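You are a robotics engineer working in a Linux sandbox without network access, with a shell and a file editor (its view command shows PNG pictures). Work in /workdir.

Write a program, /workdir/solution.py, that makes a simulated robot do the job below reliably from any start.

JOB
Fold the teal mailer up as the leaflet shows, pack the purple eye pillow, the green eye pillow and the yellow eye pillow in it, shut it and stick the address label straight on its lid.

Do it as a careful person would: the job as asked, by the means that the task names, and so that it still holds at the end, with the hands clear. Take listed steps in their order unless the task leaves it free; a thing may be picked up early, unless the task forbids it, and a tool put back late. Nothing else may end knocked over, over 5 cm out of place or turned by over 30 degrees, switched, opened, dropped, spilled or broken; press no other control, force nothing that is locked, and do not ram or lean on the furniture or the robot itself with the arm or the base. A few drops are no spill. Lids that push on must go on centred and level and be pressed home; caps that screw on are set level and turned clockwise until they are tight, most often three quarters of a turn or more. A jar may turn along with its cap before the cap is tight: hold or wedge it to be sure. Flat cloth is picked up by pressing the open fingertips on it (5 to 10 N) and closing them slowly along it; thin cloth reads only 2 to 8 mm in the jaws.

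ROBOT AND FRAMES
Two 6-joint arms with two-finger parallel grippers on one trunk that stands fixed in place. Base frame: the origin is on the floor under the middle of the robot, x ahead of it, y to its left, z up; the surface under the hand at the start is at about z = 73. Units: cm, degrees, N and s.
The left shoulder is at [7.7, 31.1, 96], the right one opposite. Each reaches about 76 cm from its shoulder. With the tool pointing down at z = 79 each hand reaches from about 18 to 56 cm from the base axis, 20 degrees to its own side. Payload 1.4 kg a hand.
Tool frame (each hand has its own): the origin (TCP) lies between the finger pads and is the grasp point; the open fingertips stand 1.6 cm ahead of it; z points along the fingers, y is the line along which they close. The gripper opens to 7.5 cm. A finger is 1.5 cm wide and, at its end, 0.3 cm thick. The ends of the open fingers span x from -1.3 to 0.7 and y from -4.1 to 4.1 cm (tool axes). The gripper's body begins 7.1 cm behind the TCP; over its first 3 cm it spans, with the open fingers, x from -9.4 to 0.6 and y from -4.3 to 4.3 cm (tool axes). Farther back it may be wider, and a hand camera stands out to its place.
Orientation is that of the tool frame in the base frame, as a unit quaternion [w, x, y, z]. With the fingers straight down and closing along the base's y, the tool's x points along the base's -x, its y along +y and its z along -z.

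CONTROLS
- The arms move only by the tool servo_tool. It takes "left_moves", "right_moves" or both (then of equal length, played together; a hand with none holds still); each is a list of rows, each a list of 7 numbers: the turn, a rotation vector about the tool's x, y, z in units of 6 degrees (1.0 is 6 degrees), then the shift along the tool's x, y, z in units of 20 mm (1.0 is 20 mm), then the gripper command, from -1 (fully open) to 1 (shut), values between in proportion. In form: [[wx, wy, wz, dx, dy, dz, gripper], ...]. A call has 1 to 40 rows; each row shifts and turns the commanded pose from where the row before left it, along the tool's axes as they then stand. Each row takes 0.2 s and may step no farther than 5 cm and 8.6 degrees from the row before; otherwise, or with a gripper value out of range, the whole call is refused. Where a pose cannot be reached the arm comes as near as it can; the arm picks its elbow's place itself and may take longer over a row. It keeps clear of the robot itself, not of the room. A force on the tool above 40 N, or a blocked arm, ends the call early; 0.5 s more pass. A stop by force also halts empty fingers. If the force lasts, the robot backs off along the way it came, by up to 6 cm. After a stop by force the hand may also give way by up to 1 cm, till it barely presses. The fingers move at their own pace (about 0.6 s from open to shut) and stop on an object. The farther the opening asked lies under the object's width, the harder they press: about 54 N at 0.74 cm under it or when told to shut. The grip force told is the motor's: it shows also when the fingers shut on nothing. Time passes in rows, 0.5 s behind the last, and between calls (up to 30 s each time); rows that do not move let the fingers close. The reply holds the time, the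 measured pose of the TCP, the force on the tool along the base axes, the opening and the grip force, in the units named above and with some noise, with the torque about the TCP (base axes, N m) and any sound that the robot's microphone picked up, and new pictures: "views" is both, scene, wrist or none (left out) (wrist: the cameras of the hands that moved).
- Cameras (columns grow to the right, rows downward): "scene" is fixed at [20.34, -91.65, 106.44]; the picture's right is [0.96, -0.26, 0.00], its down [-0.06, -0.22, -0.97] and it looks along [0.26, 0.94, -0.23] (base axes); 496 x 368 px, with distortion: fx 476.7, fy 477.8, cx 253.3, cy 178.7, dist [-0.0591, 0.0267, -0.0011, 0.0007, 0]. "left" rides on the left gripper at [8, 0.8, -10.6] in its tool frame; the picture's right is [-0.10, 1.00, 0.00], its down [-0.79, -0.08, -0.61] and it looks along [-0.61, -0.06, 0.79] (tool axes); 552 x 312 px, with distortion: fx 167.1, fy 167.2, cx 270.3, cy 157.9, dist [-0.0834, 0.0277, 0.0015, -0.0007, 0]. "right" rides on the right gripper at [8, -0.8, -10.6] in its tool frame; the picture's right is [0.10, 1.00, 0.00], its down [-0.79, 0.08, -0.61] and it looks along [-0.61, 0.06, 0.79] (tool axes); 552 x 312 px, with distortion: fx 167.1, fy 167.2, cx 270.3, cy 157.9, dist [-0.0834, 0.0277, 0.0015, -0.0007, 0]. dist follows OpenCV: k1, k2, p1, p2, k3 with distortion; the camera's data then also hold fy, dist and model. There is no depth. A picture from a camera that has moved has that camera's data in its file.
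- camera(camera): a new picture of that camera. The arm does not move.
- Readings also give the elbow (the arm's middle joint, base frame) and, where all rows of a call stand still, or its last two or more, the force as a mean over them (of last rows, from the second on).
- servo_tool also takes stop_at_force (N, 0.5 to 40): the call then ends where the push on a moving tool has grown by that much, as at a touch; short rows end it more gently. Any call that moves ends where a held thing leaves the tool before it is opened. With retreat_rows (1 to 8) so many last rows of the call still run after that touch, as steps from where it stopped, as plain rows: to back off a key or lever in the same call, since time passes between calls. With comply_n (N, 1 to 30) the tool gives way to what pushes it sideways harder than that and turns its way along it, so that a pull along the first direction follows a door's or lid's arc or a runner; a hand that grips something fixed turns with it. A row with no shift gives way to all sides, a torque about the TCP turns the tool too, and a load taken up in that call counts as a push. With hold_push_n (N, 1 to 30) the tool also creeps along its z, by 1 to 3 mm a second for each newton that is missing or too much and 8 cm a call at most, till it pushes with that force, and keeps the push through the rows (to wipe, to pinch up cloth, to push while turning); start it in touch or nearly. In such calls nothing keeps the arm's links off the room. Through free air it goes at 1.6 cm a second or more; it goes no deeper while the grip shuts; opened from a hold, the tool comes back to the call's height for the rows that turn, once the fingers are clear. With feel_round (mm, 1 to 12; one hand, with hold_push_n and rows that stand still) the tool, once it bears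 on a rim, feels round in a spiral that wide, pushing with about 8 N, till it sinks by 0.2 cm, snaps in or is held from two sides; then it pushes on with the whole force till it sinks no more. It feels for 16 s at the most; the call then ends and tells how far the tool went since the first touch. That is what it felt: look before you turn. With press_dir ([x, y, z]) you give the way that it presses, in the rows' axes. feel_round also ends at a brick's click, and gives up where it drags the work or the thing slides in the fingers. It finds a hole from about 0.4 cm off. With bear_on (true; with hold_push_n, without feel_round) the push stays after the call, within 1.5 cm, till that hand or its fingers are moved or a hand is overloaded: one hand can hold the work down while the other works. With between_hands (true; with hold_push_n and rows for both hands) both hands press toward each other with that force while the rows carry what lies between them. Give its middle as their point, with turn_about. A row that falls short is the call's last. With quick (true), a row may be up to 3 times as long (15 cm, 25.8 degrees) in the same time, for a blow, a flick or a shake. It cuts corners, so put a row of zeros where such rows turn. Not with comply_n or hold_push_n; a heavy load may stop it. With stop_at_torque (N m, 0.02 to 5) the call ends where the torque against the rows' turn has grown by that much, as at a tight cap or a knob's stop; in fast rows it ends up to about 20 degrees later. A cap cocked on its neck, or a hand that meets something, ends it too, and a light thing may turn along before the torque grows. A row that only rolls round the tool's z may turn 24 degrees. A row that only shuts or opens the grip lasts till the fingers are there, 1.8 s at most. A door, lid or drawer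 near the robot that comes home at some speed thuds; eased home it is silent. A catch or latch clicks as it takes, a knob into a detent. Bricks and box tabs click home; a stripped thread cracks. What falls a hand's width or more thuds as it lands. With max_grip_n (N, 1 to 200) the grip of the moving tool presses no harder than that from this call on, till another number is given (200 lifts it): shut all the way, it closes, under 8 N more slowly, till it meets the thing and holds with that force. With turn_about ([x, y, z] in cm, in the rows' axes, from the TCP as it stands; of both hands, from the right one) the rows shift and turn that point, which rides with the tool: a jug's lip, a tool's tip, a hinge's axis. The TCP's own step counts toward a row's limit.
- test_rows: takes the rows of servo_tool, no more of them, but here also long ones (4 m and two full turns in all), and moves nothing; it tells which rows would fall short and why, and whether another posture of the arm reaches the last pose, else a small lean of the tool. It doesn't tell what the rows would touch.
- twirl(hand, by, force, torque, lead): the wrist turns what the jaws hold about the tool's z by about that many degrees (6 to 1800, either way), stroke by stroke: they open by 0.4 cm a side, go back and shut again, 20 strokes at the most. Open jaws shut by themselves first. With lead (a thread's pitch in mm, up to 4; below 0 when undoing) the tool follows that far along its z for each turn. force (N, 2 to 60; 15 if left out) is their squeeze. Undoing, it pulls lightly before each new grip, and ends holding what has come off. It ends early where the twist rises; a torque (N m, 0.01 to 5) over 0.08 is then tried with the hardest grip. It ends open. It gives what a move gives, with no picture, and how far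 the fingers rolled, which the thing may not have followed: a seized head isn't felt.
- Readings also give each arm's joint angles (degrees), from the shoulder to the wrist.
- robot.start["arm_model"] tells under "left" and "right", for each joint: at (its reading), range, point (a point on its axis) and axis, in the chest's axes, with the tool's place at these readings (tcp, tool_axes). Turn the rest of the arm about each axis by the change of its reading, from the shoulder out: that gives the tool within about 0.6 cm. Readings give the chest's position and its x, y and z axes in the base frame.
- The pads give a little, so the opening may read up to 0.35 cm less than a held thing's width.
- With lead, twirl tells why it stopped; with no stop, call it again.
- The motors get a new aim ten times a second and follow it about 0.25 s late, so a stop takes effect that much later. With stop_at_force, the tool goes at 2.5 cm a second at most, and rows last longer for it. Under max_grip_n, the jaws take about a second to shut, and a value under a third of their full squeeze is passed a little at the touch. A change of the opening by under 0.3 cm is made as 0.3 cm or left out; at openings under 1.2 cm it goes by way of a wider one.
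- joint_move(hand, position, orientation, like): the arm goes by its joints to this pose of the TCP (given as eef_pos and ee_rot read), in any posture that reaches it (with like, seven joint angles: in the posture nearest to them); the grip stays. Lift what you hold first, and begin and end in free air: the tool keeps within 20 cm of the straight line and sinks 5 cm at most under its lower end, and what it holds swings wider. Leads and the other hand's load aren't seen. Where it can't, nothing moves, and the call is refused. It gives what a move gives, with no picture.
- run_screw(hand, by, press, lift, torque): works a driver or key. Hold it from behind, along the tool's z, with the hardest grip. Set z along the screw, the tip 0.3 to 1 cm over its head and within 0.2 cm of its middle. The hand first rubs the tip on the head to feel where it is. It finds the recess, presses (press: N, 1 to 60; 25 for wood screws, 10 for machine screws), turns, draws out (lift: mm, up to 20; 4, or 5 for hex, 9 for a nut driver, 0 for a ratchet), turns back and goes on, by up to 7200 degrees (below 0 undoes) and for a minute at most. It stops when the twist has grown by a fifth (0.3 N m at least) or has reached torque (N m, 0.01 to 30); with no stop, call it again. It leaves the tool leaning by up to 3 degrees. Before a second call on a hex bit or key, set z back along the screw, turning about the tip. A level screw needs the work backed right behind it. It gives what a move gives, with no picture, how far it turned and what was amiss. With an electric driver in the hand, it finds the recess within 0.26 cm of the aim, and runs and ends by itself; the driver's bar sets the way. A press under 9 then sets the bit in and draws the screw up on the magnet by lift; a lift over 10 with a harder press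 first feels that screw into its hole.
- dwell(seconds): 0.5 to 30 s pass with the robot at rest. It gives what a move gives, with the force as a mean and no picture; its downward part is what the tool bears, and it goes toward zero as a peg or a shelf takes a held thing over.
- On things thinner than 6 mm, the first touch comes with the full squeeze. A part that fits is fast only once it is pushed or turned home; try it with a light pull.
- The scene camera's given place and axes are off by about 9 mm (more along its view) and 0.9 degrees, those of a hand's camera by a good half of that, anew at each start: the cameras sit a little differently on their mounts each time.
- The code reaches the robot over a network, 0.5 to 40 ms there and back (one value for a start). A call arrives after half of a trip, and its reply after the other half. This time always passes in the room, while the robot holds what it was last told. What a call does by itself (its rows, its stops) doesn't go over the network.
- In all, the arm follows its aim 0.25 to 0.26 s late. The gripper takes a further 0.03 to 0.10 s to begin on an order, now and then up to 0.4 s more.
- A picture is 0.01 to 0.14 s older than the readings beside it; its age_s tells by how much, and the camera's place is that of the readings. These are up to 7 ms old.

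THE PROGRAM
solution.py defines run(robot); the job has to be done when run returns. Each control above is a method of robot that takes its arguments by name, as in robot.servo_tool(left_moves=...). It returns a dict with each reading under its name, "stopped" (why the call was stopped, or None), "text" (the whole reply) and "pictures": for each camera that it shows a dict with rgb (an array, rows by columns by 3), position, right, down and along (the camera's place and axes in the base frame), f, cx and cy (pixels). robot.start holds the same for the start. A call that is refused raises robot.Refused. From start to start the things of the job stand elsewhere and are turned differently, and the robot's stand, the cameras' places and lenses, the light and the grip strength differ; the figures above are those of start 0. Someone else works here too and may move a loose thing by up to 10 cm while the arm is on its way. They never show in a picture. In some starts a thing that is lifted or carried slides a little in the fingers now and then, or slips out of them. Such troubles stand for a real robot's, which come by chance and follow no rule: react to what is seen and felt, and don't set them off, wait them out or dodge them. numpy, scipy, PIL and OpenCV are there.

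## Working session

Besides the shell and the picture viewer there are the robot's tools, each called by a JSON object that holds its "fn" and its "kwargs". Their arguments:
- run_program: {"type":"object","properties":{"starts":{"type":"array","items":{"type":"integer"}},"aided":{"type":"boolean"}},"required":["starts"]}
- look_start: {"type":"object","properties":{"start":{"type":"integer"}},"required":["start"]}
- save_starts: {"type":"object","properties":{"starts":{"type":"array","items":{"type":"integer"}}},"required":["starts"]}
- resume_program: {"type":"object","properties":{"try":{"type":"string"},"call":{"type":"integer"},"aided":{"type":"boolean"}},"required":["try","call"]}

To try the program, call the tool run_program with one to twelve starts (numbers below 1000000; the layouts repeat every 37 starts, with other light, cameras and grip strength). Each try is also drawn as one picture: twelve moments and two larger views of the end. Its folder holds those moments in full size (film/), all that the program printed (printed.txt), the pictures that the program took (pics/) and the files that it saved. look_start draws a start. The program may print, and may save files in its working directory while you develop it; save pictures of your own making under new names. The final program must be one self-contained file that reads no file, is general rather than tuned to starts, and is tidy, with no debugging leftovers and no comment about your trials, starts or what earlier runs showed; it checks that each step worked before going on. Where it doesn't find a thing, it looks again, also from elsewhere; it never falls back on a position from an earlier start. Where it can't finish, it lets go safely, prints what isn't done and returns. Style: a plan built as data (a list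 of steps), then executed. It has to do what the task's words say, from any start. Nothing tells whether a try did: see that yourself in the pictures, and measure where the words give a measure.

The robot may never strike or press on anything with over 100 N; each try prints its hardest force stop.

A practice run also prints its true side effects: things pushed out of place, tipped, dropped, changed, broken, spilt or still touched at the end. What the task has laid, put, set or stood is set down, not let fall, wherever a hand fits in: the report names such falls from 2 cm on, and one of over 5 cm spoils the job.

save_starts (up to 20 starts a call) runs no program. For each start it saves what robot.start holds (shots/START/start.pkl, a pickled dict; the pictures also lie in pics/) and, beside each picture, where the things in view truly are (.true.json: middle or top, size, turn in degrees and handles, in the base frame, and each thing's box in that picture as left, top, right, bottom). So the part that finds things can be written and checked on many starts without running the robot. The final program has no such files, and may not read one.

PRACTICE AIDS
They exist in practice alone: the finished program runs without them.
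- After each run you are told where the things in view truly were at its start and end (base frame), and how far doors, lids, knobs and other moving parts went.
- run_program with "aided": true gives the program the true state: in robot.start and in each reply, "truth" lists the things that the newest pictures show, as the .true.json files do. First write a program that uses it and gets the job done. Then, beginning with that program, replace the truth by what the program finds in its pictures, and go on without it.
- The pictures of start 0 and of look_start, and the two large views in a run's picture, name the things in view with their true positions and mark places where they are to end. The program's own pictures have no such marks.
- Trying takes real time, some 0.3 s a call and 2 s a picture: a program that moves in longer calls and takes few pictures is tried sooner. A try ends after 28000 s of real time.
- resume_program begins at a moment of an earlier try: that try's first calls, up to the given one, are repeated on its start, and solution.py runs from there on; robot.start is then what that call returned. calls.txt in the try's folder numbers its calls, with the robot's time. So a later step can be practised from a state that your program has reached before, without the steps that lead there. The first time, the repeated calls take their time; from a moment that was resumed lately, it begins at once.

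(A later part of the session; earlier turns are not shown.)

```bash
cd /workdir; ls; wc -l src/*; ls runs | tail -20
```

```text
L.sh
P.py
S.sh
__pycache__
ba.py
box.py
build.py
cal.py
cal2.py
cam.py
colfit.py
core.py
crop.py
design.py
dev.py
dp.py
dry.py
dry2.py
dryall.sh
ed.py
ex.py
fit.py
fitk.py
flat.py
kin.py
last.sh
lay.py
lg.sh
lib.py
mock.py
mont.py
old
ops.py
pics
poses.pkl
prog.py
runs
shots
show.py
solution.py
src
start0
t1.py
t2.py
t3.py
t4.py
t5.py
t6.py
t7.py
t8.py
t9.py
tab.py
tab2.py
tips.py
tt.py
v
viz.py
world.py
   126 src/1_geometry.py
   295 src/2_arms.py
   123 src/3_card.py
   263 src/4_sight.py
   115 src/5_eyes.py
   102 src/6_things.py
   274 src/7a_poses.py
   184 src/7b_moves.py
   225 src/8a_survey.py
   292 src/8b_fold.py
   171 src/8c_finish.py
    54 src/9_plan.py
  2224 total
080_start12
080_start2
080_start27
080_start30
080_start33
080_start5
081_start27
082_start27
083_start33
084_start33
085_start27
086_start2
087_start12
088_start30
089_start12
089_start2
089_start27
089_start30
089_start33
089_start5
```

```bash
cd /workdir; cat src/8b_fold*
```

```text
# ---------------------------------------------------------------- folding the tray

class Folder(Surveyor):
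    """Folds the walls. A step that finds its work done already returns at once."""

    def bent(self, name, angle):
        return self.card.angle[name] >= angle

    def check(self, h, angles, *least, doubt=10):
        """Look whether the creases rest at about these angles, and at least at those given after them."""
        self.expect(angles, doubt, {name: self.card.angle[name] for name in angles})
        if not self.look(h):
            self.inspect(h)
        for name, low in zip(angles, least):
            self.require_bent(name, low)

    def shift(self, h, part):
        """Slide the card, which the hand holds, to the site for a part of the work."""
        moved, way = self.card.copy(self.sites[part]), self.way[h]
        if (np.abs(moved.place() - self.card.place()) < (1.5, 1.5, 4)).all():
            return
        goal = way.turned(self.card.centre, rot(EZ, moved.yaw - self.card.yaw)).but(moved.centre - self.card.centre)
        self.move(h, goal, speed=5, turn=12)
        self.card = moved

    def hold_down(self, u, v, tilts, force):
        self.approach(RIGHT, lambda: pin(self.card, u, v, *tilts).but(11 * EZ))
        way = pin(self.card, u, v, *tilts)
        self.move(RIGHT, way.but(1.2 * EZ), way.but(.6 * EZ), way, way.but(F=-force * EZ), speed=15)

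    def pinch_up(self, h, way, length, turns):
        """Pinch a flat panel between its crease and its edge and roll the hand; False if the edge slips off."""
        def standing(p, o):
            return way.but(p=p, at=vec(way.at[0], np.sign(way.at[1]) * (o / 2 + .15), way.at[2]))

        out = unit(way.R[:, 1] * (1, 1, 0)) * -np.sign(way.at[1])
        axis, p = np.cross(out, EZ), way.p + out * (way.o - length - .6)
        self.move(h, way.but(2 * EZ), way.but(EZ), speed=15)
        self.driver.settle(h, .2)
        self.move(h, way, way.but(F=-13 * EZ, T=-.3 * axis), speed=4, hold=1)
        for n, turn in enumerate(turns):
            self.move(h, standing(p, length - .1).but(o=0, F=-13 * EZ, T=-.3 * axis * (n == 0)), hold=8, grip=8)
            held = self.gap(h, length - .2)
            p = self.driver.point(h, standing(p, held).at)
            for a, give in ((14, .8), (turn, 1.5)):
                if self.gap(h, held) > max(held - give, length - 1.5):
                    self.move(h, standing(p, held).but(R=rot(axis, a) @ way.R, o=0, F=-14 * EZ), turn=20)
            if self.gap(h, held) < max(held, length - .5) - 1.5:
                self.lift(h, 2 * EZ)
                self.move(h, way.but(5 * EZ), grip=200)
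                return False
            self.driver.wait(3)
            p = p - .3 * out
            self.move(h, standing(p, 7.5).but(R=self.way[h].R, o=7.5, F=-4 * EZ), hold=1, grip=200)
            self.move(h, standing(p, 7.5).but(o=7.5, F=-4 * EZ), standing(p, 7.5).but(o=7.5, F=-12 * EZ))
        self.lift(h, 8 * EZ)
        return True

    def prise(self, h, name, us, v, length, tilts, turns, enough):
        """Raise a panel so far that a finger gets under it."""
        def make(u, tilt):
            return flat_pinch(self.card, u, v, length, self.card.ori(tilt), min(7.5, length + 1.3))

        def pressed(*choice):
            return [rolled(self.card, make(*choice), a).but(F=-14 * EZ) for a in (0, turns[-1])]

        for _ in range(5):
            if self.bent(name, enough):
                return
            choice, _ = self.choose(h, pressed, us, tilts)
            self.approach(h, lambda: make(*choice).but(9 * EZ))
            raised = self.pinch_up(h, make(*choice), length, turns)
            self.check(h, {name: .55 * turns[-1] - 6 if raised else self.card.angle[name]}, doubt=6)
        self.require_bent(name, enough)

    def lay_straight(self):
        """Draw the flat card to its site by the right inner wall."""
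        if np.abs(self.card.place() - self.sites['flat']).max() < 1.5:
            return
        there = self.card.copy(self.sites['flat'])
        grip, _ = self.choose(RIGHT, lambda *c: inner_handle(self.card, *c) + inner_handle(there, *c), (45, 58, 70),
                              (-15, -25, 0, -35, 12, 25), (0, -4.5, 4.5))
        self.approach(RIGHT, lambda: inner_handle(self.card, *grip)[0].but(6 * EZ))
        self.move(RIGHT, *inner_handle(self.card, *grip), hold=3, grip=200)
        self.require_grip(RIGHT, 'inner wall')
        self.shift(RIGHT, 'flat')
        self.require_grip(RIGHT, 'inner wall')
        before, around, _ = inner_handle(self.card, *grip)
        self.move(RIGHT, around, hold=1)
        self.move(RIGHT, before, before.but(6 * EZ))
        self.check(RIGHT, {'right inner': 28})
        self.require(norm(self.card.place()[:2] - self.sites['flat'][:2]) < 3, 'the mailer has not followed the hand')

    def onto_lid(self):
        self.approach(LEFT, lambda: round_lid(self.card, self.card.angle['back'])[0])
        self.move(LEFT, *round_lid(self.card, self.card.angle['back']))

    def off_lid(self, a):
        far, near = round_lid(self.card, a)
        self.move(LEFT, near, hold=1)
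        self.move(LEFT, far)

    def raise_back(self):
        """Get under the left wing and lift the lid, and the back wall with it, right over."""
        if self.bent('back', 45):
            return
        self.hold_down(-3.5, -9.2, (-12, -50), 20)
        self.approach(LEFT, lambda: under_wing(self.card, 16.7).but(9 * EZ))
        self.move(LEFT, under_wing(self.card, 16.7), under_wing(self.card, 11), speed=6)
        self.move(LEFT, under_lid(self.card, 8), hold=3)
        self.move(LEFT, *(under_lid(self.card, a) for a in (16, 25, 35, 45, 55)), speed=6)
        self.move(LEFT, *(under_lid(self.card, a) for a in range(66, 147, 10)), speed=8)
        self.move(LEFT, *(under_lid(self.card, a, 70) for a in (115, 100, 85, 70)), speed=8)
        self.off_lid(68)
        self.lift(RIGHT, 11 * EZ)
        self.check(LEFT, {'back': 69, 'lid': 0, 'left wing': 15}, 45)

    def crease_back(self):
        """Press the back wall nearly flat, so that it springs back to nearly upright."""
        self.hold_down(-5.2, -14.8, (5, -35), 22)
        a = min(self.card.angle['back'] - 10, 65)
        self.go(LEFT, behind_wall(self.card, a, 180, out=8))
        self.move(LEFT, behind_wall(self.card, a, 180), *(behind_wall(self.card, a, 72) for a in range(70, 141, 10)),
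                  speed=8)
        for a, push in ((148, 5), (152, 11), (156, 16)):
            self.move(LEFT, behind_wall(self.card, a, 0, push), speed=4, hold=2)
        self.move(LEFT, *(behind_wall(self.card, a, 90) for a in (145, 132, 119, 106, 93, 80, 72)),
                  behind_wall(self.card, 72, 180, out=8), speed=9)
        self.lift(RIGHT, 11 * EZ)
        self.expect({'left back ear': -12, 'right back ear': -12, 'right wing': -4}, 6)
        self.check(LEFT, {'back': 80}, 72, doubt=6)

    def carry_by_lid(self):
        self.onto_lid()
        a = self.card.angle['back']
        way = under_lid(self.card, a, 180, 0, 0)
        self.move(LEFT, way.but(o=2.5, at=tip(.9)))
        self.move(LEFT, way, hold=2, grip=200)
        self.require_grip(LEFT, 'lid')
        self.shift(LEFT, 'front')
        self.require_grip(LEFT, 'lid')
        self.off_lid(a)
        self.check(LEFT, {'back': a}, 65, doubt=4)

    def raise_front(self):
        """Lift the front wall by its left ear."""
        if self.bent('front', 22):
            return
        self.prise(LEFT, 'left front ear', [-9.5], 10.5, 6.02, [0], [40], 9)
        self.go(LEFT, ear_handle(self.card, 0, 2.2, 5).but(7 * EZ))
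        self.hold_down(.5, -6, (-22, -25), 21)
        self.look(LEFT, aim=LEFT)
        self.move(LEFT, *(ear_handle(self.card, 0, 2.2, out).but(.5 * EZ) for out in (5, 0)))
        self.move(LEFT, ear_handle(self.card, 0), hold=4, grip=15)
        self.require_grip(LEFT, 'front ear')
        self.move(LEFT, *(ear_handle(self.card, a) for a in range(10, 71, 10)), speed=5)
        self.driver.wait(3)
        self.move(LEFT, ear_handle(self.card, 35).slack())
        self.move(LEFT, ear_handle(self.card, 35, 3), ear_handle(self.card, 35, 3, 5).but(1.5 * EZ), grip=200)
        self.move(LEFT, hover(self.way[LEFT], 9), speed=14)
        self.lift(RIGHT, 11 * EZ)
        self.check(LEFT, {'front': 34, 'left front ear': 15}, 22, doubt=7)

    def clamp_front(self):
        """Stand on the base behind the front wall and shut the fingers: the wall comes upright between them."""
        self.approach(RIGHT, lambda: wall_clamp(self.card, 7.5, 0, -5.9).but(11 * EZ))
        way = wall_clamp(self.card, 7.5, 0, -5.9)
        self.move(RIGHT, way.but(4.5 * EZ), way.but(EZ), way, way.but(F=-9 * EZ), speed=14)
        self.move(RIGHT, *(wall_clamp(self.card, o) for o in np.linspace(6.8, 1.9, 8)),
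                  wall_clamp(self.card, 0, 11, -6.65), hold=4, grip=200)
        self.move(RIGHT, self.way[RIGHT].but(F=-17 * EZ))
        self.require_grip(RIGHT, 'front wall')
        self.accept(RIGHT)
        self.expect({'front': 87}, 4)

    def fold_ear(self, h, wall):
        """Push an ear right over, so that it springs back to about a right angle."""
        name, back = f'{h} {wall} ear', wall == 'back'
        if self.bent(name, 76):
            return
        start = -26 if self.card.angle[name] < 50 else 5
        self.approach(h, lambda: hover(beside_ear(self.card, h, wall, start), 6 if back else 3))
        ways = [behind_ear(self.card, h, wall, a) for a in (start, *np.linspace(start + 16, 165 if back else 152, 13))]
        self.move(h, beside_ear(self.card, h, wall, start), *ways, speed=7, hold=3)
        self.lift(h, self.card.towards(-1.5 if back else 1.5, 0, 7))
        self.check(h, {name: 84}, 60)

    def tap_back(self):
        """Freshen the back wall's crease."""
        self.onto_lid()
        self.move(LEFT, *(under_lid(self.card, a, 75, 6, 0) for a in (88, 100, 85)))
        self.off_lid(79)
        self.check(LEFT, {'back': 78}, 66, doubt=6)

    def hold_ears(self):
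        """Pinch the tips of both left ears and draw them down to the base: that holds both walls upright."""
        def over():
            return ear_tips(self.card, self.card.angle['back'], 5).but(self.card.towards(-2, .5, 9))

        self.approach(LEFT, over)
        card, a = self.card, self.card.angle['back']
        way = ear_tips(card, a, 5).but(card.towards(0, .5))
        self.move(LEFT, way.but(card.towards(-1, 0, 4)), way)
        self.driver.settle(LEFT, .2)
        self.move(LEFT, ear_tips(card, a, 1.3), hold=2)
        self.move(LEFT, ear_tips(card, a), hold=6, grip=8)
        self.move(LEFT, *(ear_tips(card, b, 0, 4) for b in np.linspace(a, 91, 4)[1:]), speed=3, hold=1)
        self.move(LEFT, ear_tips(card, 91, 0, 18).but(-.4 * EZ), speed=3, hold=1)
        self.move(LEFT, self.way[LEFT].but(), hold=3, grip=200)
        self.require_grip(LEFT, 'ears', .4, .3)
        self.move(RIGHT, self.way[RIGHT].slack(o=3), hold=2)
        self.lift(RIGHT, 10 * EZ)
        self.move(LEFT, ear_tips(card, 91).but(.1 * EZ))
        self.shift(LEFT, RIGHT)
        self.move(LEFT, self.way[LEFT].but(-.3 * EZ, F=-13 * EZ))
        self.expect({'back': 90, 'front': 87, 'left back ear': 90, 'left front ear': 90}, 5)

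    def flatten_wing(self):
        """The wing that was raised for a finger is pushed flat again, out of the side wall's way."""
        if not self.bent('left wing', 7):
            return
        way = before_wing(self.card, 48)
        self.go(LEFT, way.but(self.card.towards(-2, 2, 2)))
        self.move(LEFT, way, *(before_wing(self.card, a) for a in (10, -15, -45)), speed=6, hold=2)
        self.move(LEFT, before_wing(self.card, 0), way.but(self.card.towards(-1, 2)))
        self.expect({'left wing': 0}, 5)

    def roll_side(self, h):
        """Roll a side wall up, over the ears and down inside. The other hand tips the tray if the wall lies flat."""
        g, held = OTHER[h], self.way[OTHER[h]]
        self.approach(h, lambda: hover(under_side(self.card, h, 25.7), 9))
        card, ways = self.card, rolls(self.card, h)
        if h == LEFT:
            tipped = held.turned(card.at(0, -10.8), rot(card.towards(1, 0), 7))
            self.move(g, held.but(F=-3 * EZ), tipped.but(F=-3 * EZ), turn=15)
        self.move(h, under_side(card, h, 25.7), under_side(card, h, 22.6))
        self.driver.move({g: [held.but(F=-3 * EZ), held], h: ways[:2]}, turn=15)
        self.move(h, *ways[2:6], speed=8)
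        self.move(h, *ways[6:], speed=5)
        self.expect({f'{h} outer': 45, f'{h} top': 20, f'{h} inner': 55}, 15)

    def latch_side(self, h):
        """Shut the double wall and press it down until its tabs click into the base."""
        def closing(o, z):
            return Way(self.card.at(1.9, SIDE[h] * 11, z), self.card.ori(-44), o, tip(SIDE[h] * o / 2))

        clicks, palm = self.driver.clicks, palm_on_side(self.card, h, 0).but(F=-20 * EZ)
        self.move(h, closing(2.6, 3.2), closing(1.7, 3.5), closing(0, 3.8).but(self.card.towards(0, -.5 * SIDE[h])),
                  hold=4, grip=35, speed=2)
        self.require_grip(h, 'side wall', 1.4, .9)
        self.move(h, self.way[h].but(o=1.3), hold=1)
        self.move(h, palm.slack(o=1.3), speed=4)
        for _ in range(3):
            if self.driver.clicks == clicks:
                self.move(h, palm.but(o=self.way[h].o), hold=1)
                self.move(h, palm.but(o=1.3), hold=2)
            if self.driver.clicks == clicks:
                self.move(h, palm, hold=4)
        self.move(h, palm.slack(.8 * EZ, o=self.way[h].o))
        self.move(h, palm.slack(.8 * EZ, o=2.5), hold=2, grip=200)
        self.require(self.clicked(clicks), f'the {h} side wall has not locked')
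        self.expect(ROLLED[h], 2)

    def clicked(self, before):
        return self.driver.clicks > before

    def grip_side(self, u, z, tilt):
        """The right hand, which stands round the right wall, takes hold of it."""
        way = side_grip(self.card, RIGHT, u, z, tilt, 2.6)
        self.move(RIGHT, way.but(EZ), way)
        self.move(RIGHT, way.but(o=0), hold=3, grip=200)
        self.require_grip(RIGHT, 'side wall', .95, .35)

    def slide_tray(self, part, force):
        self.move(RIGHT, self.way[RIGHT].but(F=-EZ))
        self.shift(RIGHT, part)
        self.move(RIGHT, self.way[RIGHT].but(F=-force * EZ))
        self.require_grip(RIGHT, 'side wall', .95, .35)

    def take_tray(self, part, u, z, tilt, force):
        """Slide the tray to a site by its right wall, and keep it pressed to the table there."""
        self.approach(RIGHT, lambda: side_grip(self.card, RIGHT, u, 3, tilt, 2.6).but(self.card.towards(-2, 0, 7)))
        self.grip_side(u, z, tilt)
        self.slide_tray(part, force)

    def off_side(self, h):
        way = self.way[h].slack()
        self.move(h, way)
        self.move(h, way.but(o=2.5), hold=1, grip=200)
        self.move(h, way.but(self.card.towards(-4, 0, 9), o=2.5), speed=14)
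```

```bash
cd /workdir; cat src/1_geometry* src/2_arms* 
```

```text
"""Fold the teal mailer, pack the three eye pillows in it, shut it and label it.

The flat mailer first serves as a calibration pattern for the arms and cameras. From then on a hinged model of the
card is fitted to the pictures after each step. Lengths are in cm, angles in degrees and forces in N.
"""
import contextlib
import copy
import itertools
import re

import cv2
import numpy as np
from scipy.optimize import minimize
from scipy.spatial import cKDTree
from scipy.spatial.transform import Rotation

TABLE = 73.0
LEFT, RIGHT = HANDS = 'left', 'right'
SIDE = {LEFT: 1, RIGHT: -1}
OTHER = {LEFT: RIGHT, RIGHT: LEFT}
EX, EY, EZ = np.eye(3)
ZERO = np.zeros(3)
DOWN = np.diag([-1., 1, -1])


class Trouble(Exception):
    """A step did not work."""


# ---------------------------------------------------------------- geometry

def vec(*values):
    return np.array(values, float)


def sind(a):
    return np.sin(np.radians(a))


def cosd(a):
    return np.cos(np.radians(a))


def norm(v):
    return np.linalg.norm(v, axis=-1)


def unit(v):
    v = np.asarray(v, float)
    return v / (norm(v)[..., None] + 1e-12)


def wrap(a, period=360):
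    return (a + period / 2) % period - period / 2


def ramp(x, *pairs):
    """The polyline through x0, y0, x1, y1, ... at x."""
    return np.interp(x, pairs[::2], pairs[1::2])


def from_rotvec(v):
    return Rotation.from_rotvec(np.array(v, float)).as_matrix()


def to_rotvec(R):
    return Rotation.from_matrix(R).as_rotvec()


def rot(axis, degrees):
    return from_rotvec(np.multiply.outer(np.radians(degrees), unit(axis)))


def flip(R):
    return np.swapaxes(R, -1, -2)


def apply(R, v):
    return (R @ np.asarray(v, float)[..., None])[..., 0]


def frame(z, x=None, y=None):
    """The orientation with this z axis whose x (or y) axis lies nearest to the one given."""
    z = unit(z)
    y = unit(np.cross(z, x) if y is None else y - z * (y @ z))
    return np.column_stack([np.cross(y, z), y, z])


def tip(y=0., x=-.3):
    """A point at the end of the fingers, in the tool frame."""
    return vec(x, y, 1.55)


class Way:
    """A waypoint: the tool point `at` is at p, with orientation R and opening o, exerting force F and torque T."""

    def __init__(self, p, R, o=None, at=ZERO, F=ZERO, T=ZERO, joint=False):
        self.p, self.R, self.o, self.at, self.F, self.T, self.joint = p, R, o, at, F, T, joint

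    def point(self, at=ZERO):
        return self.p + self.R @ (at - self.at)

    def but(self, shift=ZERO, **changes):
        way = copy.copy(self)
        way.__dict__.update({'p': self.p + shift, 'joint': False, **changes})
        return way

    def slack(self, shift=ZERO, **changes):
        return self.but(shift, **{'F': ZERO, 'T': ZERO, **changes})

    def turned(self, about, R):
        return self.but(p=about + R @ (self.p - about), R=R @ self.R)


class Block:
    """An obstacle, to be passed at a distance of `room`."""

    def __init__(self, centre, yaw, size, room=1.):
        self.centre, self.yaw, self.half, self.room = vec(*centre), yaw, vec(*size) / 2, room
        self.R = rot(EZ, yaw)

    def distance(self, points):
        d = np.abs((points - self.centre) @ self.R) - self.half
        return norm(np.maximum(d, 0)) + np.minimum(d.max(-1), 0)


# ---------------------------------------------------------------- the arms

STIFFNESS = vec(80, 80, 80, 10, 10, 10)
PLAY = vec(.22, .32, .3, .28, .3, .25)
RANGE = vec((-148, 173), (-88, 118), (22, 175), (-88, 88), (2, 178), (-118, 118))
UPPER, FORE, LINK, WRIST = 26.4, vec(-6, 0, 24.5), 7.39, vec(4.4, 0, 16.63)
FINGER, PALM, MOTOR, CAMERA, JOINT, FOREARM, UPPER_ARM = range(7)
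# Spread of the errors of joint zeros, tool shift and turn, shoulder shift and turn, and joint scales.
ERROR_SPREAD = np.repeat([3, .1, .3, .7, .6, .8], [6, 3, 3, 3, 3, 6])


def hand_balls(opening, side):
    """Balls (x, y, z, radius, part) that fill the hand, in the tool frame."""
    balls = []
    for z, back, thick in ((1.3, -.9, .35), (0, -1.6, .6), (-1.5, -2.6, 1), (-3, -4, 1.4), (-4.5, -5.6, 1.9),
                           (-6, -7.6, 2.4)):
        r = max(thick / 2, .3)
        balls += [(x, k * (opening + thick) / 2, z, r, FINGER)
                  for k in (-1, 1) for x in np.linspace(back + r, .6 - r, max(2, int((.6 - back) / 1.2)))]
    balls += [(x, y, -8.6, 1.6, PALM) for x in (-7.9, -5.5, -3.3, -.9) for y in (-3.3, -1.1, 1.1, 3.3)]
    balls += [(-4.4, 0, z, 3, MOTOR) for z in (-12, -14.5, -17, -19)]
    balls += [(x, 0, -11, 1, CAMERA) for x in (0, 2, 4, 6)] + [(8.5, .8 * side, -11.2, 1.8, CAMERA)]
    return np.array(balls)


class Arm:
    """Kinematics of one arm, both as its motors read it and as it truly stands."""

    def __init__(self, chest, hand):
        self.side = SIDE[hand]
        self.base = vec(*chest) + vec(6, 30 * self.side, 0)
        self.errors, self.offset, self.load = np.zeros(len(ERROR_SPREAD)), ZERO, np.zeros((0, 5))

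    def chain(self, q):
        """Tool place and orientation as read, and a point on and the direction of each joint's axis."""
        q, k = np.moveaxis(q, -1, 0), self.side
        R1 = rot(EZ, -k * q[0])
        R2, R3, R4 = (R1 @ rot(EY, a) for a in np.cumsum(q[1:4], 0))
        R = R4 @ rot(EX, k * (90 - q[4])) @ rot(EZ, -k * q[5])
        P2 = self.base + 2 * R1[..., 0]
        P3 = P2 + UPPER * R2[..., 2]
        P4 = P3 + R3 @ FORE
        P5 = P4 + LINK * R4[..., 2]
        points = np.stack([P2 * 0 + self.base, P2, P3, P4, P5, P5], -2)
        axes = np.stack([-k * R1[..., 2], R1[..., 1], R1[..., 1], R1[..., 1], -k * R4[..., 0], -k * R[..., 2]], -2)
        return P5 + R @ WRIST, R, points, axes

    def inverse(self, p, R):
        """The joint angles at which the tool is read at this pose."""
        C, k, fore = p - R @ WRIST - self.base, self.side, norm(FORE)
        yaw = np.degrees(np.arctan2(C[..., 1], C[..., 0]))
        M = rot(EZ, -yaw) @ R
        pitch = np.degrees(np.arctan2(M[..., 0, 2], M[..., 2, 2]) + np.pi / 4) % 360 - 45
        r, z = norm(C[..., :2]) - 2 - LINK * sind(pitch), C[..., 2] - LINK * cosd(pitch)
        bend = np.arccos(np.clip((r * r + z * z - UPPER ** 2 - fore ** 2) / (2 * UPPER * fore), -1, 1))
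        q2 = np.degrees(np.arctan2(r, z) - np.arctan2(fore * np.sin(bend), UPPER + fore * np.cos(bend)))
        q3 = np.degrees(bend - np.arctan2(FORE[0], FORE[2]))
        q5 = 90 + k * np.degrees(np.arcsin(np.clip(M[..., 1, 2], -1, 1)))
        q6 = -k * np.degrees(np.arctan2(M[..., 1, 0], M[..., 1, 1]))
        return np.stack([-k * yaw, q2, q3, pitch - q2 - q3, q5, q6], -1)

    def true(self, q, errors=None):
        """Where the tool truly is at these joint readings."""
        e, offset = (self.errors, self.offset) if errors is None else (errors, ZERO)
        p, R = self.chain(q + e[:6] + e[18:] * (q - vec(30, 40, 95, 40, 90, 0)) / 57)[:2]
        lean, foot = from_rotvec(np.radians(e[15:18])), self.base - 4.1 * EZ
        R = lean @ R
        return foot + offset + e[12:15] + (p - foot) @ lean.T + R @ e[6:9], R @ from_rotvec(np.radians(e[9:12]))

    def solve(self, p, R):
        """The joint readings at which the tool truly has this pose."""
        aim_p, aim_R = p, R
        for _ in range(5):
            q = self.inverse(aim_p, aim_R)
            got_p, got_R = self.true(q)
            aim_p, aim_R = aim_p + p - got_p, R @ flip(got_R) @ aim_R
        return q

    def nearest(self, p, R, at=ZERO):
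        """As solve, but within the joints' ranges: the tool point `at` keeps its place and the orientation gives."""
        q, low, high = self.solve(p, R), RANGE[:, 0] + 2.5, RANGE[:, 1] - 2.5
        if ((q >= low) & (q <= high)).all():
            return q
        for _ in range(12):
            q = np.clip(q, low, high)
            (got_p, got_R), (points, axes) = self.true(q), self.chain(q)[2:]
            place = got_p + got_R @ at
            miss = np.concatenate([p + R @ at - place, 2 * to_rotvec(R @ flip(got_R))], -1)
            J = np.concatenate([np.cross(axes, place[..., None, :] - points), 2 * axes], -1)
            free = np.ones(q.shape, bool)
            for _ in range(3):
                K = J * free[..., None]
                step = np.linalg.solve(K @ flip(K) + .02 * np.eye(6), K @ miss[..., None])[..., 0]
                free &= ~((q <= low) & (step < 0) | (q >= high) & (step > 0))
            q = q + np.clip(np.degrees(step) * free, -15, 15)
        return np.clip(q, low, high)

    def joints(self, way):
        return self.nearest(way.point(), way.R, way.at)

    def miss(self, q, way):
        """By how many cm and degrees the tool misses a waypoint."""
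        p, R = self.true(q)
        return norm(way.p - p - R @ way.at), np.degrees(norm(to_rotvec(way.R @ R.T)))

    @staticmethod
    def margin(q):
        return np.minimum(q - RANGE[:, 0], RANGE[:, 1] - q).min(-1)

    def sag(self, q, way, share):
        """How far the soft joints must be commanded beyond q to exert that share of a waypoint's load."""
        p, R, points, axes = self.chain(q)
        levers = np.cross(axes, (p + R @ way.at)[..., None, :] - points) / 100
        return np.degrees((levers @ way.F + axes @ way.T) * share / STIFFNESS)

    def balls(self, q, opening):
        """Centres, radii and parts of balls that fill the arm."""
        p, R = self.true(q)
        points, axes = (np.moveaxis(a, -2, 0)[..., None, :] for a in self.chain(q)[2:])
        hand, t = np.r_[hand_balls(opening, self.side), self.load], np.linspace(0, 1, 8)[:, None]
        along = unit(points[3] - points[2])
        knee = points[2] + along * 1.4 + np.cross(along, axes[2]) * 5.8
        centres = [p[..., None, :] + hand[:, :3] @ flip(R), points[4] + self.side * 5.45 * axes[4], points[3],
                   knee + (points[3] - knee) * t, points[1] + (points[2] - points[1]) * t]
        return (np.concatenate(centres, -2), np.r_[hand[:, 3], 3.4, 4, [3.3] * 8, [3.8] * 8],
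                np.r_[hand[:, 4], JOINT, JOINT, [FOREARM] * 8, [UPPER_ARM] * 8])


def clearance(balls, other=None, card=None, blocks=None, fingers=False):
    """Room to spare at each posture, by obstacle. The fingers may touch the card unless `fingers` is set."""
    C, r, part = balls
    room = {'table': np.where(part > FINGER, C[..., 2] - 1.2, 999) - TABLE,
            'shelf': np.hypot(np.maximum(C[..., 0] - 16.5, 0), np.maximum(C[..., 2] - 83.4, 0)) - 1.8,
            'shoulder': norm(np.maximum(np.abs(np.abs(C) - vec(8, 30, 90)) - vec(7, 5, 9), 0)) - 1.2}
    room['shelf'][..., part >= FOREARM] = room['shoulder'][..., part >= JOINT] = 99
    if other is not None:
        room['arm'] = (norm(C[..., None, :] - other[0]) - other[1]).min(-1) - 2.2
    if card is not None:
        room['card'] = np.where(fingers | (part > FINGER), card.query(C)[0] - .5, 99)
    for name, block in (blocks or {}).items():
        room[name] = block.distance(C) - block.room
    return {name: (d - r).min(-1) for name, d in room.items()}


class Driver:
    """Leads the arms through waypoints, allowing for their calibration, softness and friction."""

    def __init__(self, robot):
        self.robot, self.last, self.clicks, self.adrift = robot, robot.start, 0, set()
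        self.arm = {h: Arm(robot.start['chest position'], h) for h in HANDS}
        self.command, self.way, self.aim, self.lead, self.trim = {}, {}, {}, {}, {}
        for h in HANDS:
            self.restart(h, self.opening(h))

    def reading(self, h):
        return vec(*self.last[h + '_eef_pos']), Rotation.from_quat(np.roll(self.last[h + '_ee_rot'], -1)).as_matrix()

    def q(self, h):
        return self.arm[h].inverse(*self.reading(h))

    def pose(self, h):
        return self.arm[h].true(self.q(h))

    def point(self, h, at):
        p, R = self.pose(h)
        return p + R @ at

    def opening(self, h):
        return self.last[h + '_opening']

    def balls(self, h):
        return self.arm[h].balls(self.q(h), self.opening(h))

    def restart(self, h, opening):
        """Go on from where the arm is."""
        self.command[h], self.aim[h], self.way[h] = self.reading(h), self.q(h), Way(*self.pose(h), opening)
        self.lead[h], self.trim[h] = np.zeros(6), np.zeros(6)

    def recalibrate(self, h, errors):
        self.arm[h].errors = errors
        self.way[h] = Way(*self.arm[h].true(self.aim[h]), self.way[h].o)

    def set_offset(self, h, offset):
        self.way[h], self.arm[h].offset = self.way[h].but(offset - self.arm[h].offset), offset

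    def heard(self, reply):
        self.last = reply
        self.clicks += reply['text'].count('click')
        return reply

    def wait(self, seconds):
        self.heard(self.robot.dwell(seconds=seconds))

    def leg(self, h, end, q_end, rows):
        """The poses to command, row by row, on the way to the next waypoint."""
        arm, start, t = self.arm[h], self.way[h], np.arange(1, rows + 1)[:, None] / rows
        if end.joint:
            Q, self.trim[h] = self.aim[h] + (q_end - self.aim[h]) * t, np.zeros(6)
        else:
            R = start.R @ from_rotvec(to_rotvec(start.R.T @ end.R) * t)
            Q = arm.nearest(start.point(end.at) * (1 - t) + end.p * t - R @ end.at, R, end.at)
        lead = []
        for step in np.diff(Q, axis=0, prepend=[self.aim[h]]):
            self.lead[h] = np.clip(self.lead[h] + 1.5 * step, -PLAY, PLAY)
            lead.append(self.lead[h])
        self.way[h], self.aim[h] = end, q_end
        places, turns = arm.chain(Q + lead + self.trim[h] + arm.sag(Q, start, 1 - t) + arm.sag(Q, end, t))[:2]
        return [(p, R, end.o) for p, R in zip(places, turns)]

    def goals(self, ways, speed, turn):
        ends = {h: [self.arm[h].joints(w) for w in ws] for h, ws in ways.items()}
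        for h, ws in ways.items():
            if any((self.arm[h].miss(q, w) > vec(1.5, 25)).any() for q, w in zip(ends[h], ws)):
                raise Trouble(f'the {h} hand cannot reach')
        goals = {h: [] for h in ways}
        for i in range(len(next(iter(ways.values())))):
            seconds = .2
            for h, ws in ways.items():
                a, b = self.way[h], ws[i]
                seconds = max(seconds, np.abs(ends[h][i] - self.aim[h]).max() / max(turn, 40), norm(b.F - a.F) / 20,
                              norm(b.p - a.point(b.at)) / speed, np.degrees(norm(to_rotvec(a.R.T @ b.R))) / turn)
            for h, ws in ways.items():
                end = ws[i].but(o=self.way[h].o if ws[i].o is None else ws[i].o, joint=ws[i].joint)
                goals[h] += self.leg(h, end, ends[h][i], int(np.ceil(seconds * 5 - 1e-3)))
        return goals

    def rows(self, goals):
        """The servo rows that lead through these commanded poses, and the goal that each row serves."""
        rows, now, serves = {h: [] for h in goals}, dict(self.command), []
        for i in range(len(next(iter(goals.values())))):
            steps = {h: (g[i][0] - now[h][0], to_rotvec(now[h][1].T @ g[i][1])) for h, g in goals.items()}
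            n = int(max(max(norm(d) / 4.8, np.degrees(norm(w)) / 8.4) for d, w in steps.values())) + 1
            serves += [i] * n
            for h, (d, w) in steps.items():
                grip = np.clip(1 - goals[h][i][2] / 3.75, -1, 1)
                rows[h] += [np.r_[np.degrees(w) / 6 / n, d @ now[h][1] @ from_rotvec(w * j / n) / n / 2, grip].tolist()
                            for j in range(n)]
                now[h] = goals[h][i][:2]
        return rows, serves

    def move(self, ways, speed=10, turn=35, hold=0, grip=None):
        """Move one hand, or both together, through a waypoint or a list of them."""
        ways = {h: w if isinstance(w, list) else [w] for h, w in ways.items()}
        goals = {h: g + g[-1:] * hold for h, g in self.goals(ways, speed, turn).items()}
        for _ in range(6):
            stop, done = self.play(goals, {'max_grip_n': grip} if grip else {})
            if not stop:
                self.command.update({h: g[-1][:2] for h, g in goals.items()})
                return self.synchronise(*self.adrift)
            if 'held thing' not in stop:
                break
            # Card that slides through the fingers on purpose ends the call too: play the remaining rows.
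            goals = {h: g[done:] for h, g in goals.items()}
            self.command.update({h: g[0][:2] for h, g in goals.items()})
            self.synchronise(*HANDS)
        self.wait(1)
        for h in HANDS:
            self.restart(h, self.way[h].o)
        self.synchronise(*HANDS)
        raise Trouble(stop)

    def play(self, goals, options):
        """Gives the reason, if the rows were cut short, and the goal at which that was."""
        rows, serves = self.rows(goals)
        for first in range(0, len(serves), 40):
            part = {h + '_moves': r[first:first + 40] for h, r in rows.items()}
            reply = self.heard(self.robot.servo_tool(**part, **options))
            stop = reply['stopped'] or ('a pose is out of reach' if 'out of reach' in reply['text'] else '')
            if stop:
                row = re.search(r'row (\d+)', stop)
                return stop, serves[min(first + int(row[1]) - 1 if row else first, len(serves) - 1)]
        return None, None

    def synchronise(self, *hands):
        """Rows are steps from the commanded pose, which is unknown after a stop: give that pose outright."""
        for h in hands:
            p, R = self.command[h]
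            try:
                self.heard(self.robot.joint_move(hand=h, position=p.tolist(), like=self.last[h + '_joint angles'],
                                                 orientation=np.roll(Rotation.from_matrix(R).as_quat(), 1).tolist()))
                self.adrift.discard(h)
            except self.robot.Refused:
                self.adrift.add(h)

    def settle(self, h, tolerance=.15):
        """Trim away what the hand has come to rest off its waypoint."""
        way = self.way[h]
        for _ in range(3):
            miss, twist = self.arm[h].miss(self.q(h), Way(*self.arm[h].true(self.aim[h])))
            if miss < tolerance and twist < 6 * tolerance:
                break
            self.trim[h] = self.trim[h] + self.aim[h] - self.q(h)
            self.move({h: way.but()})
```

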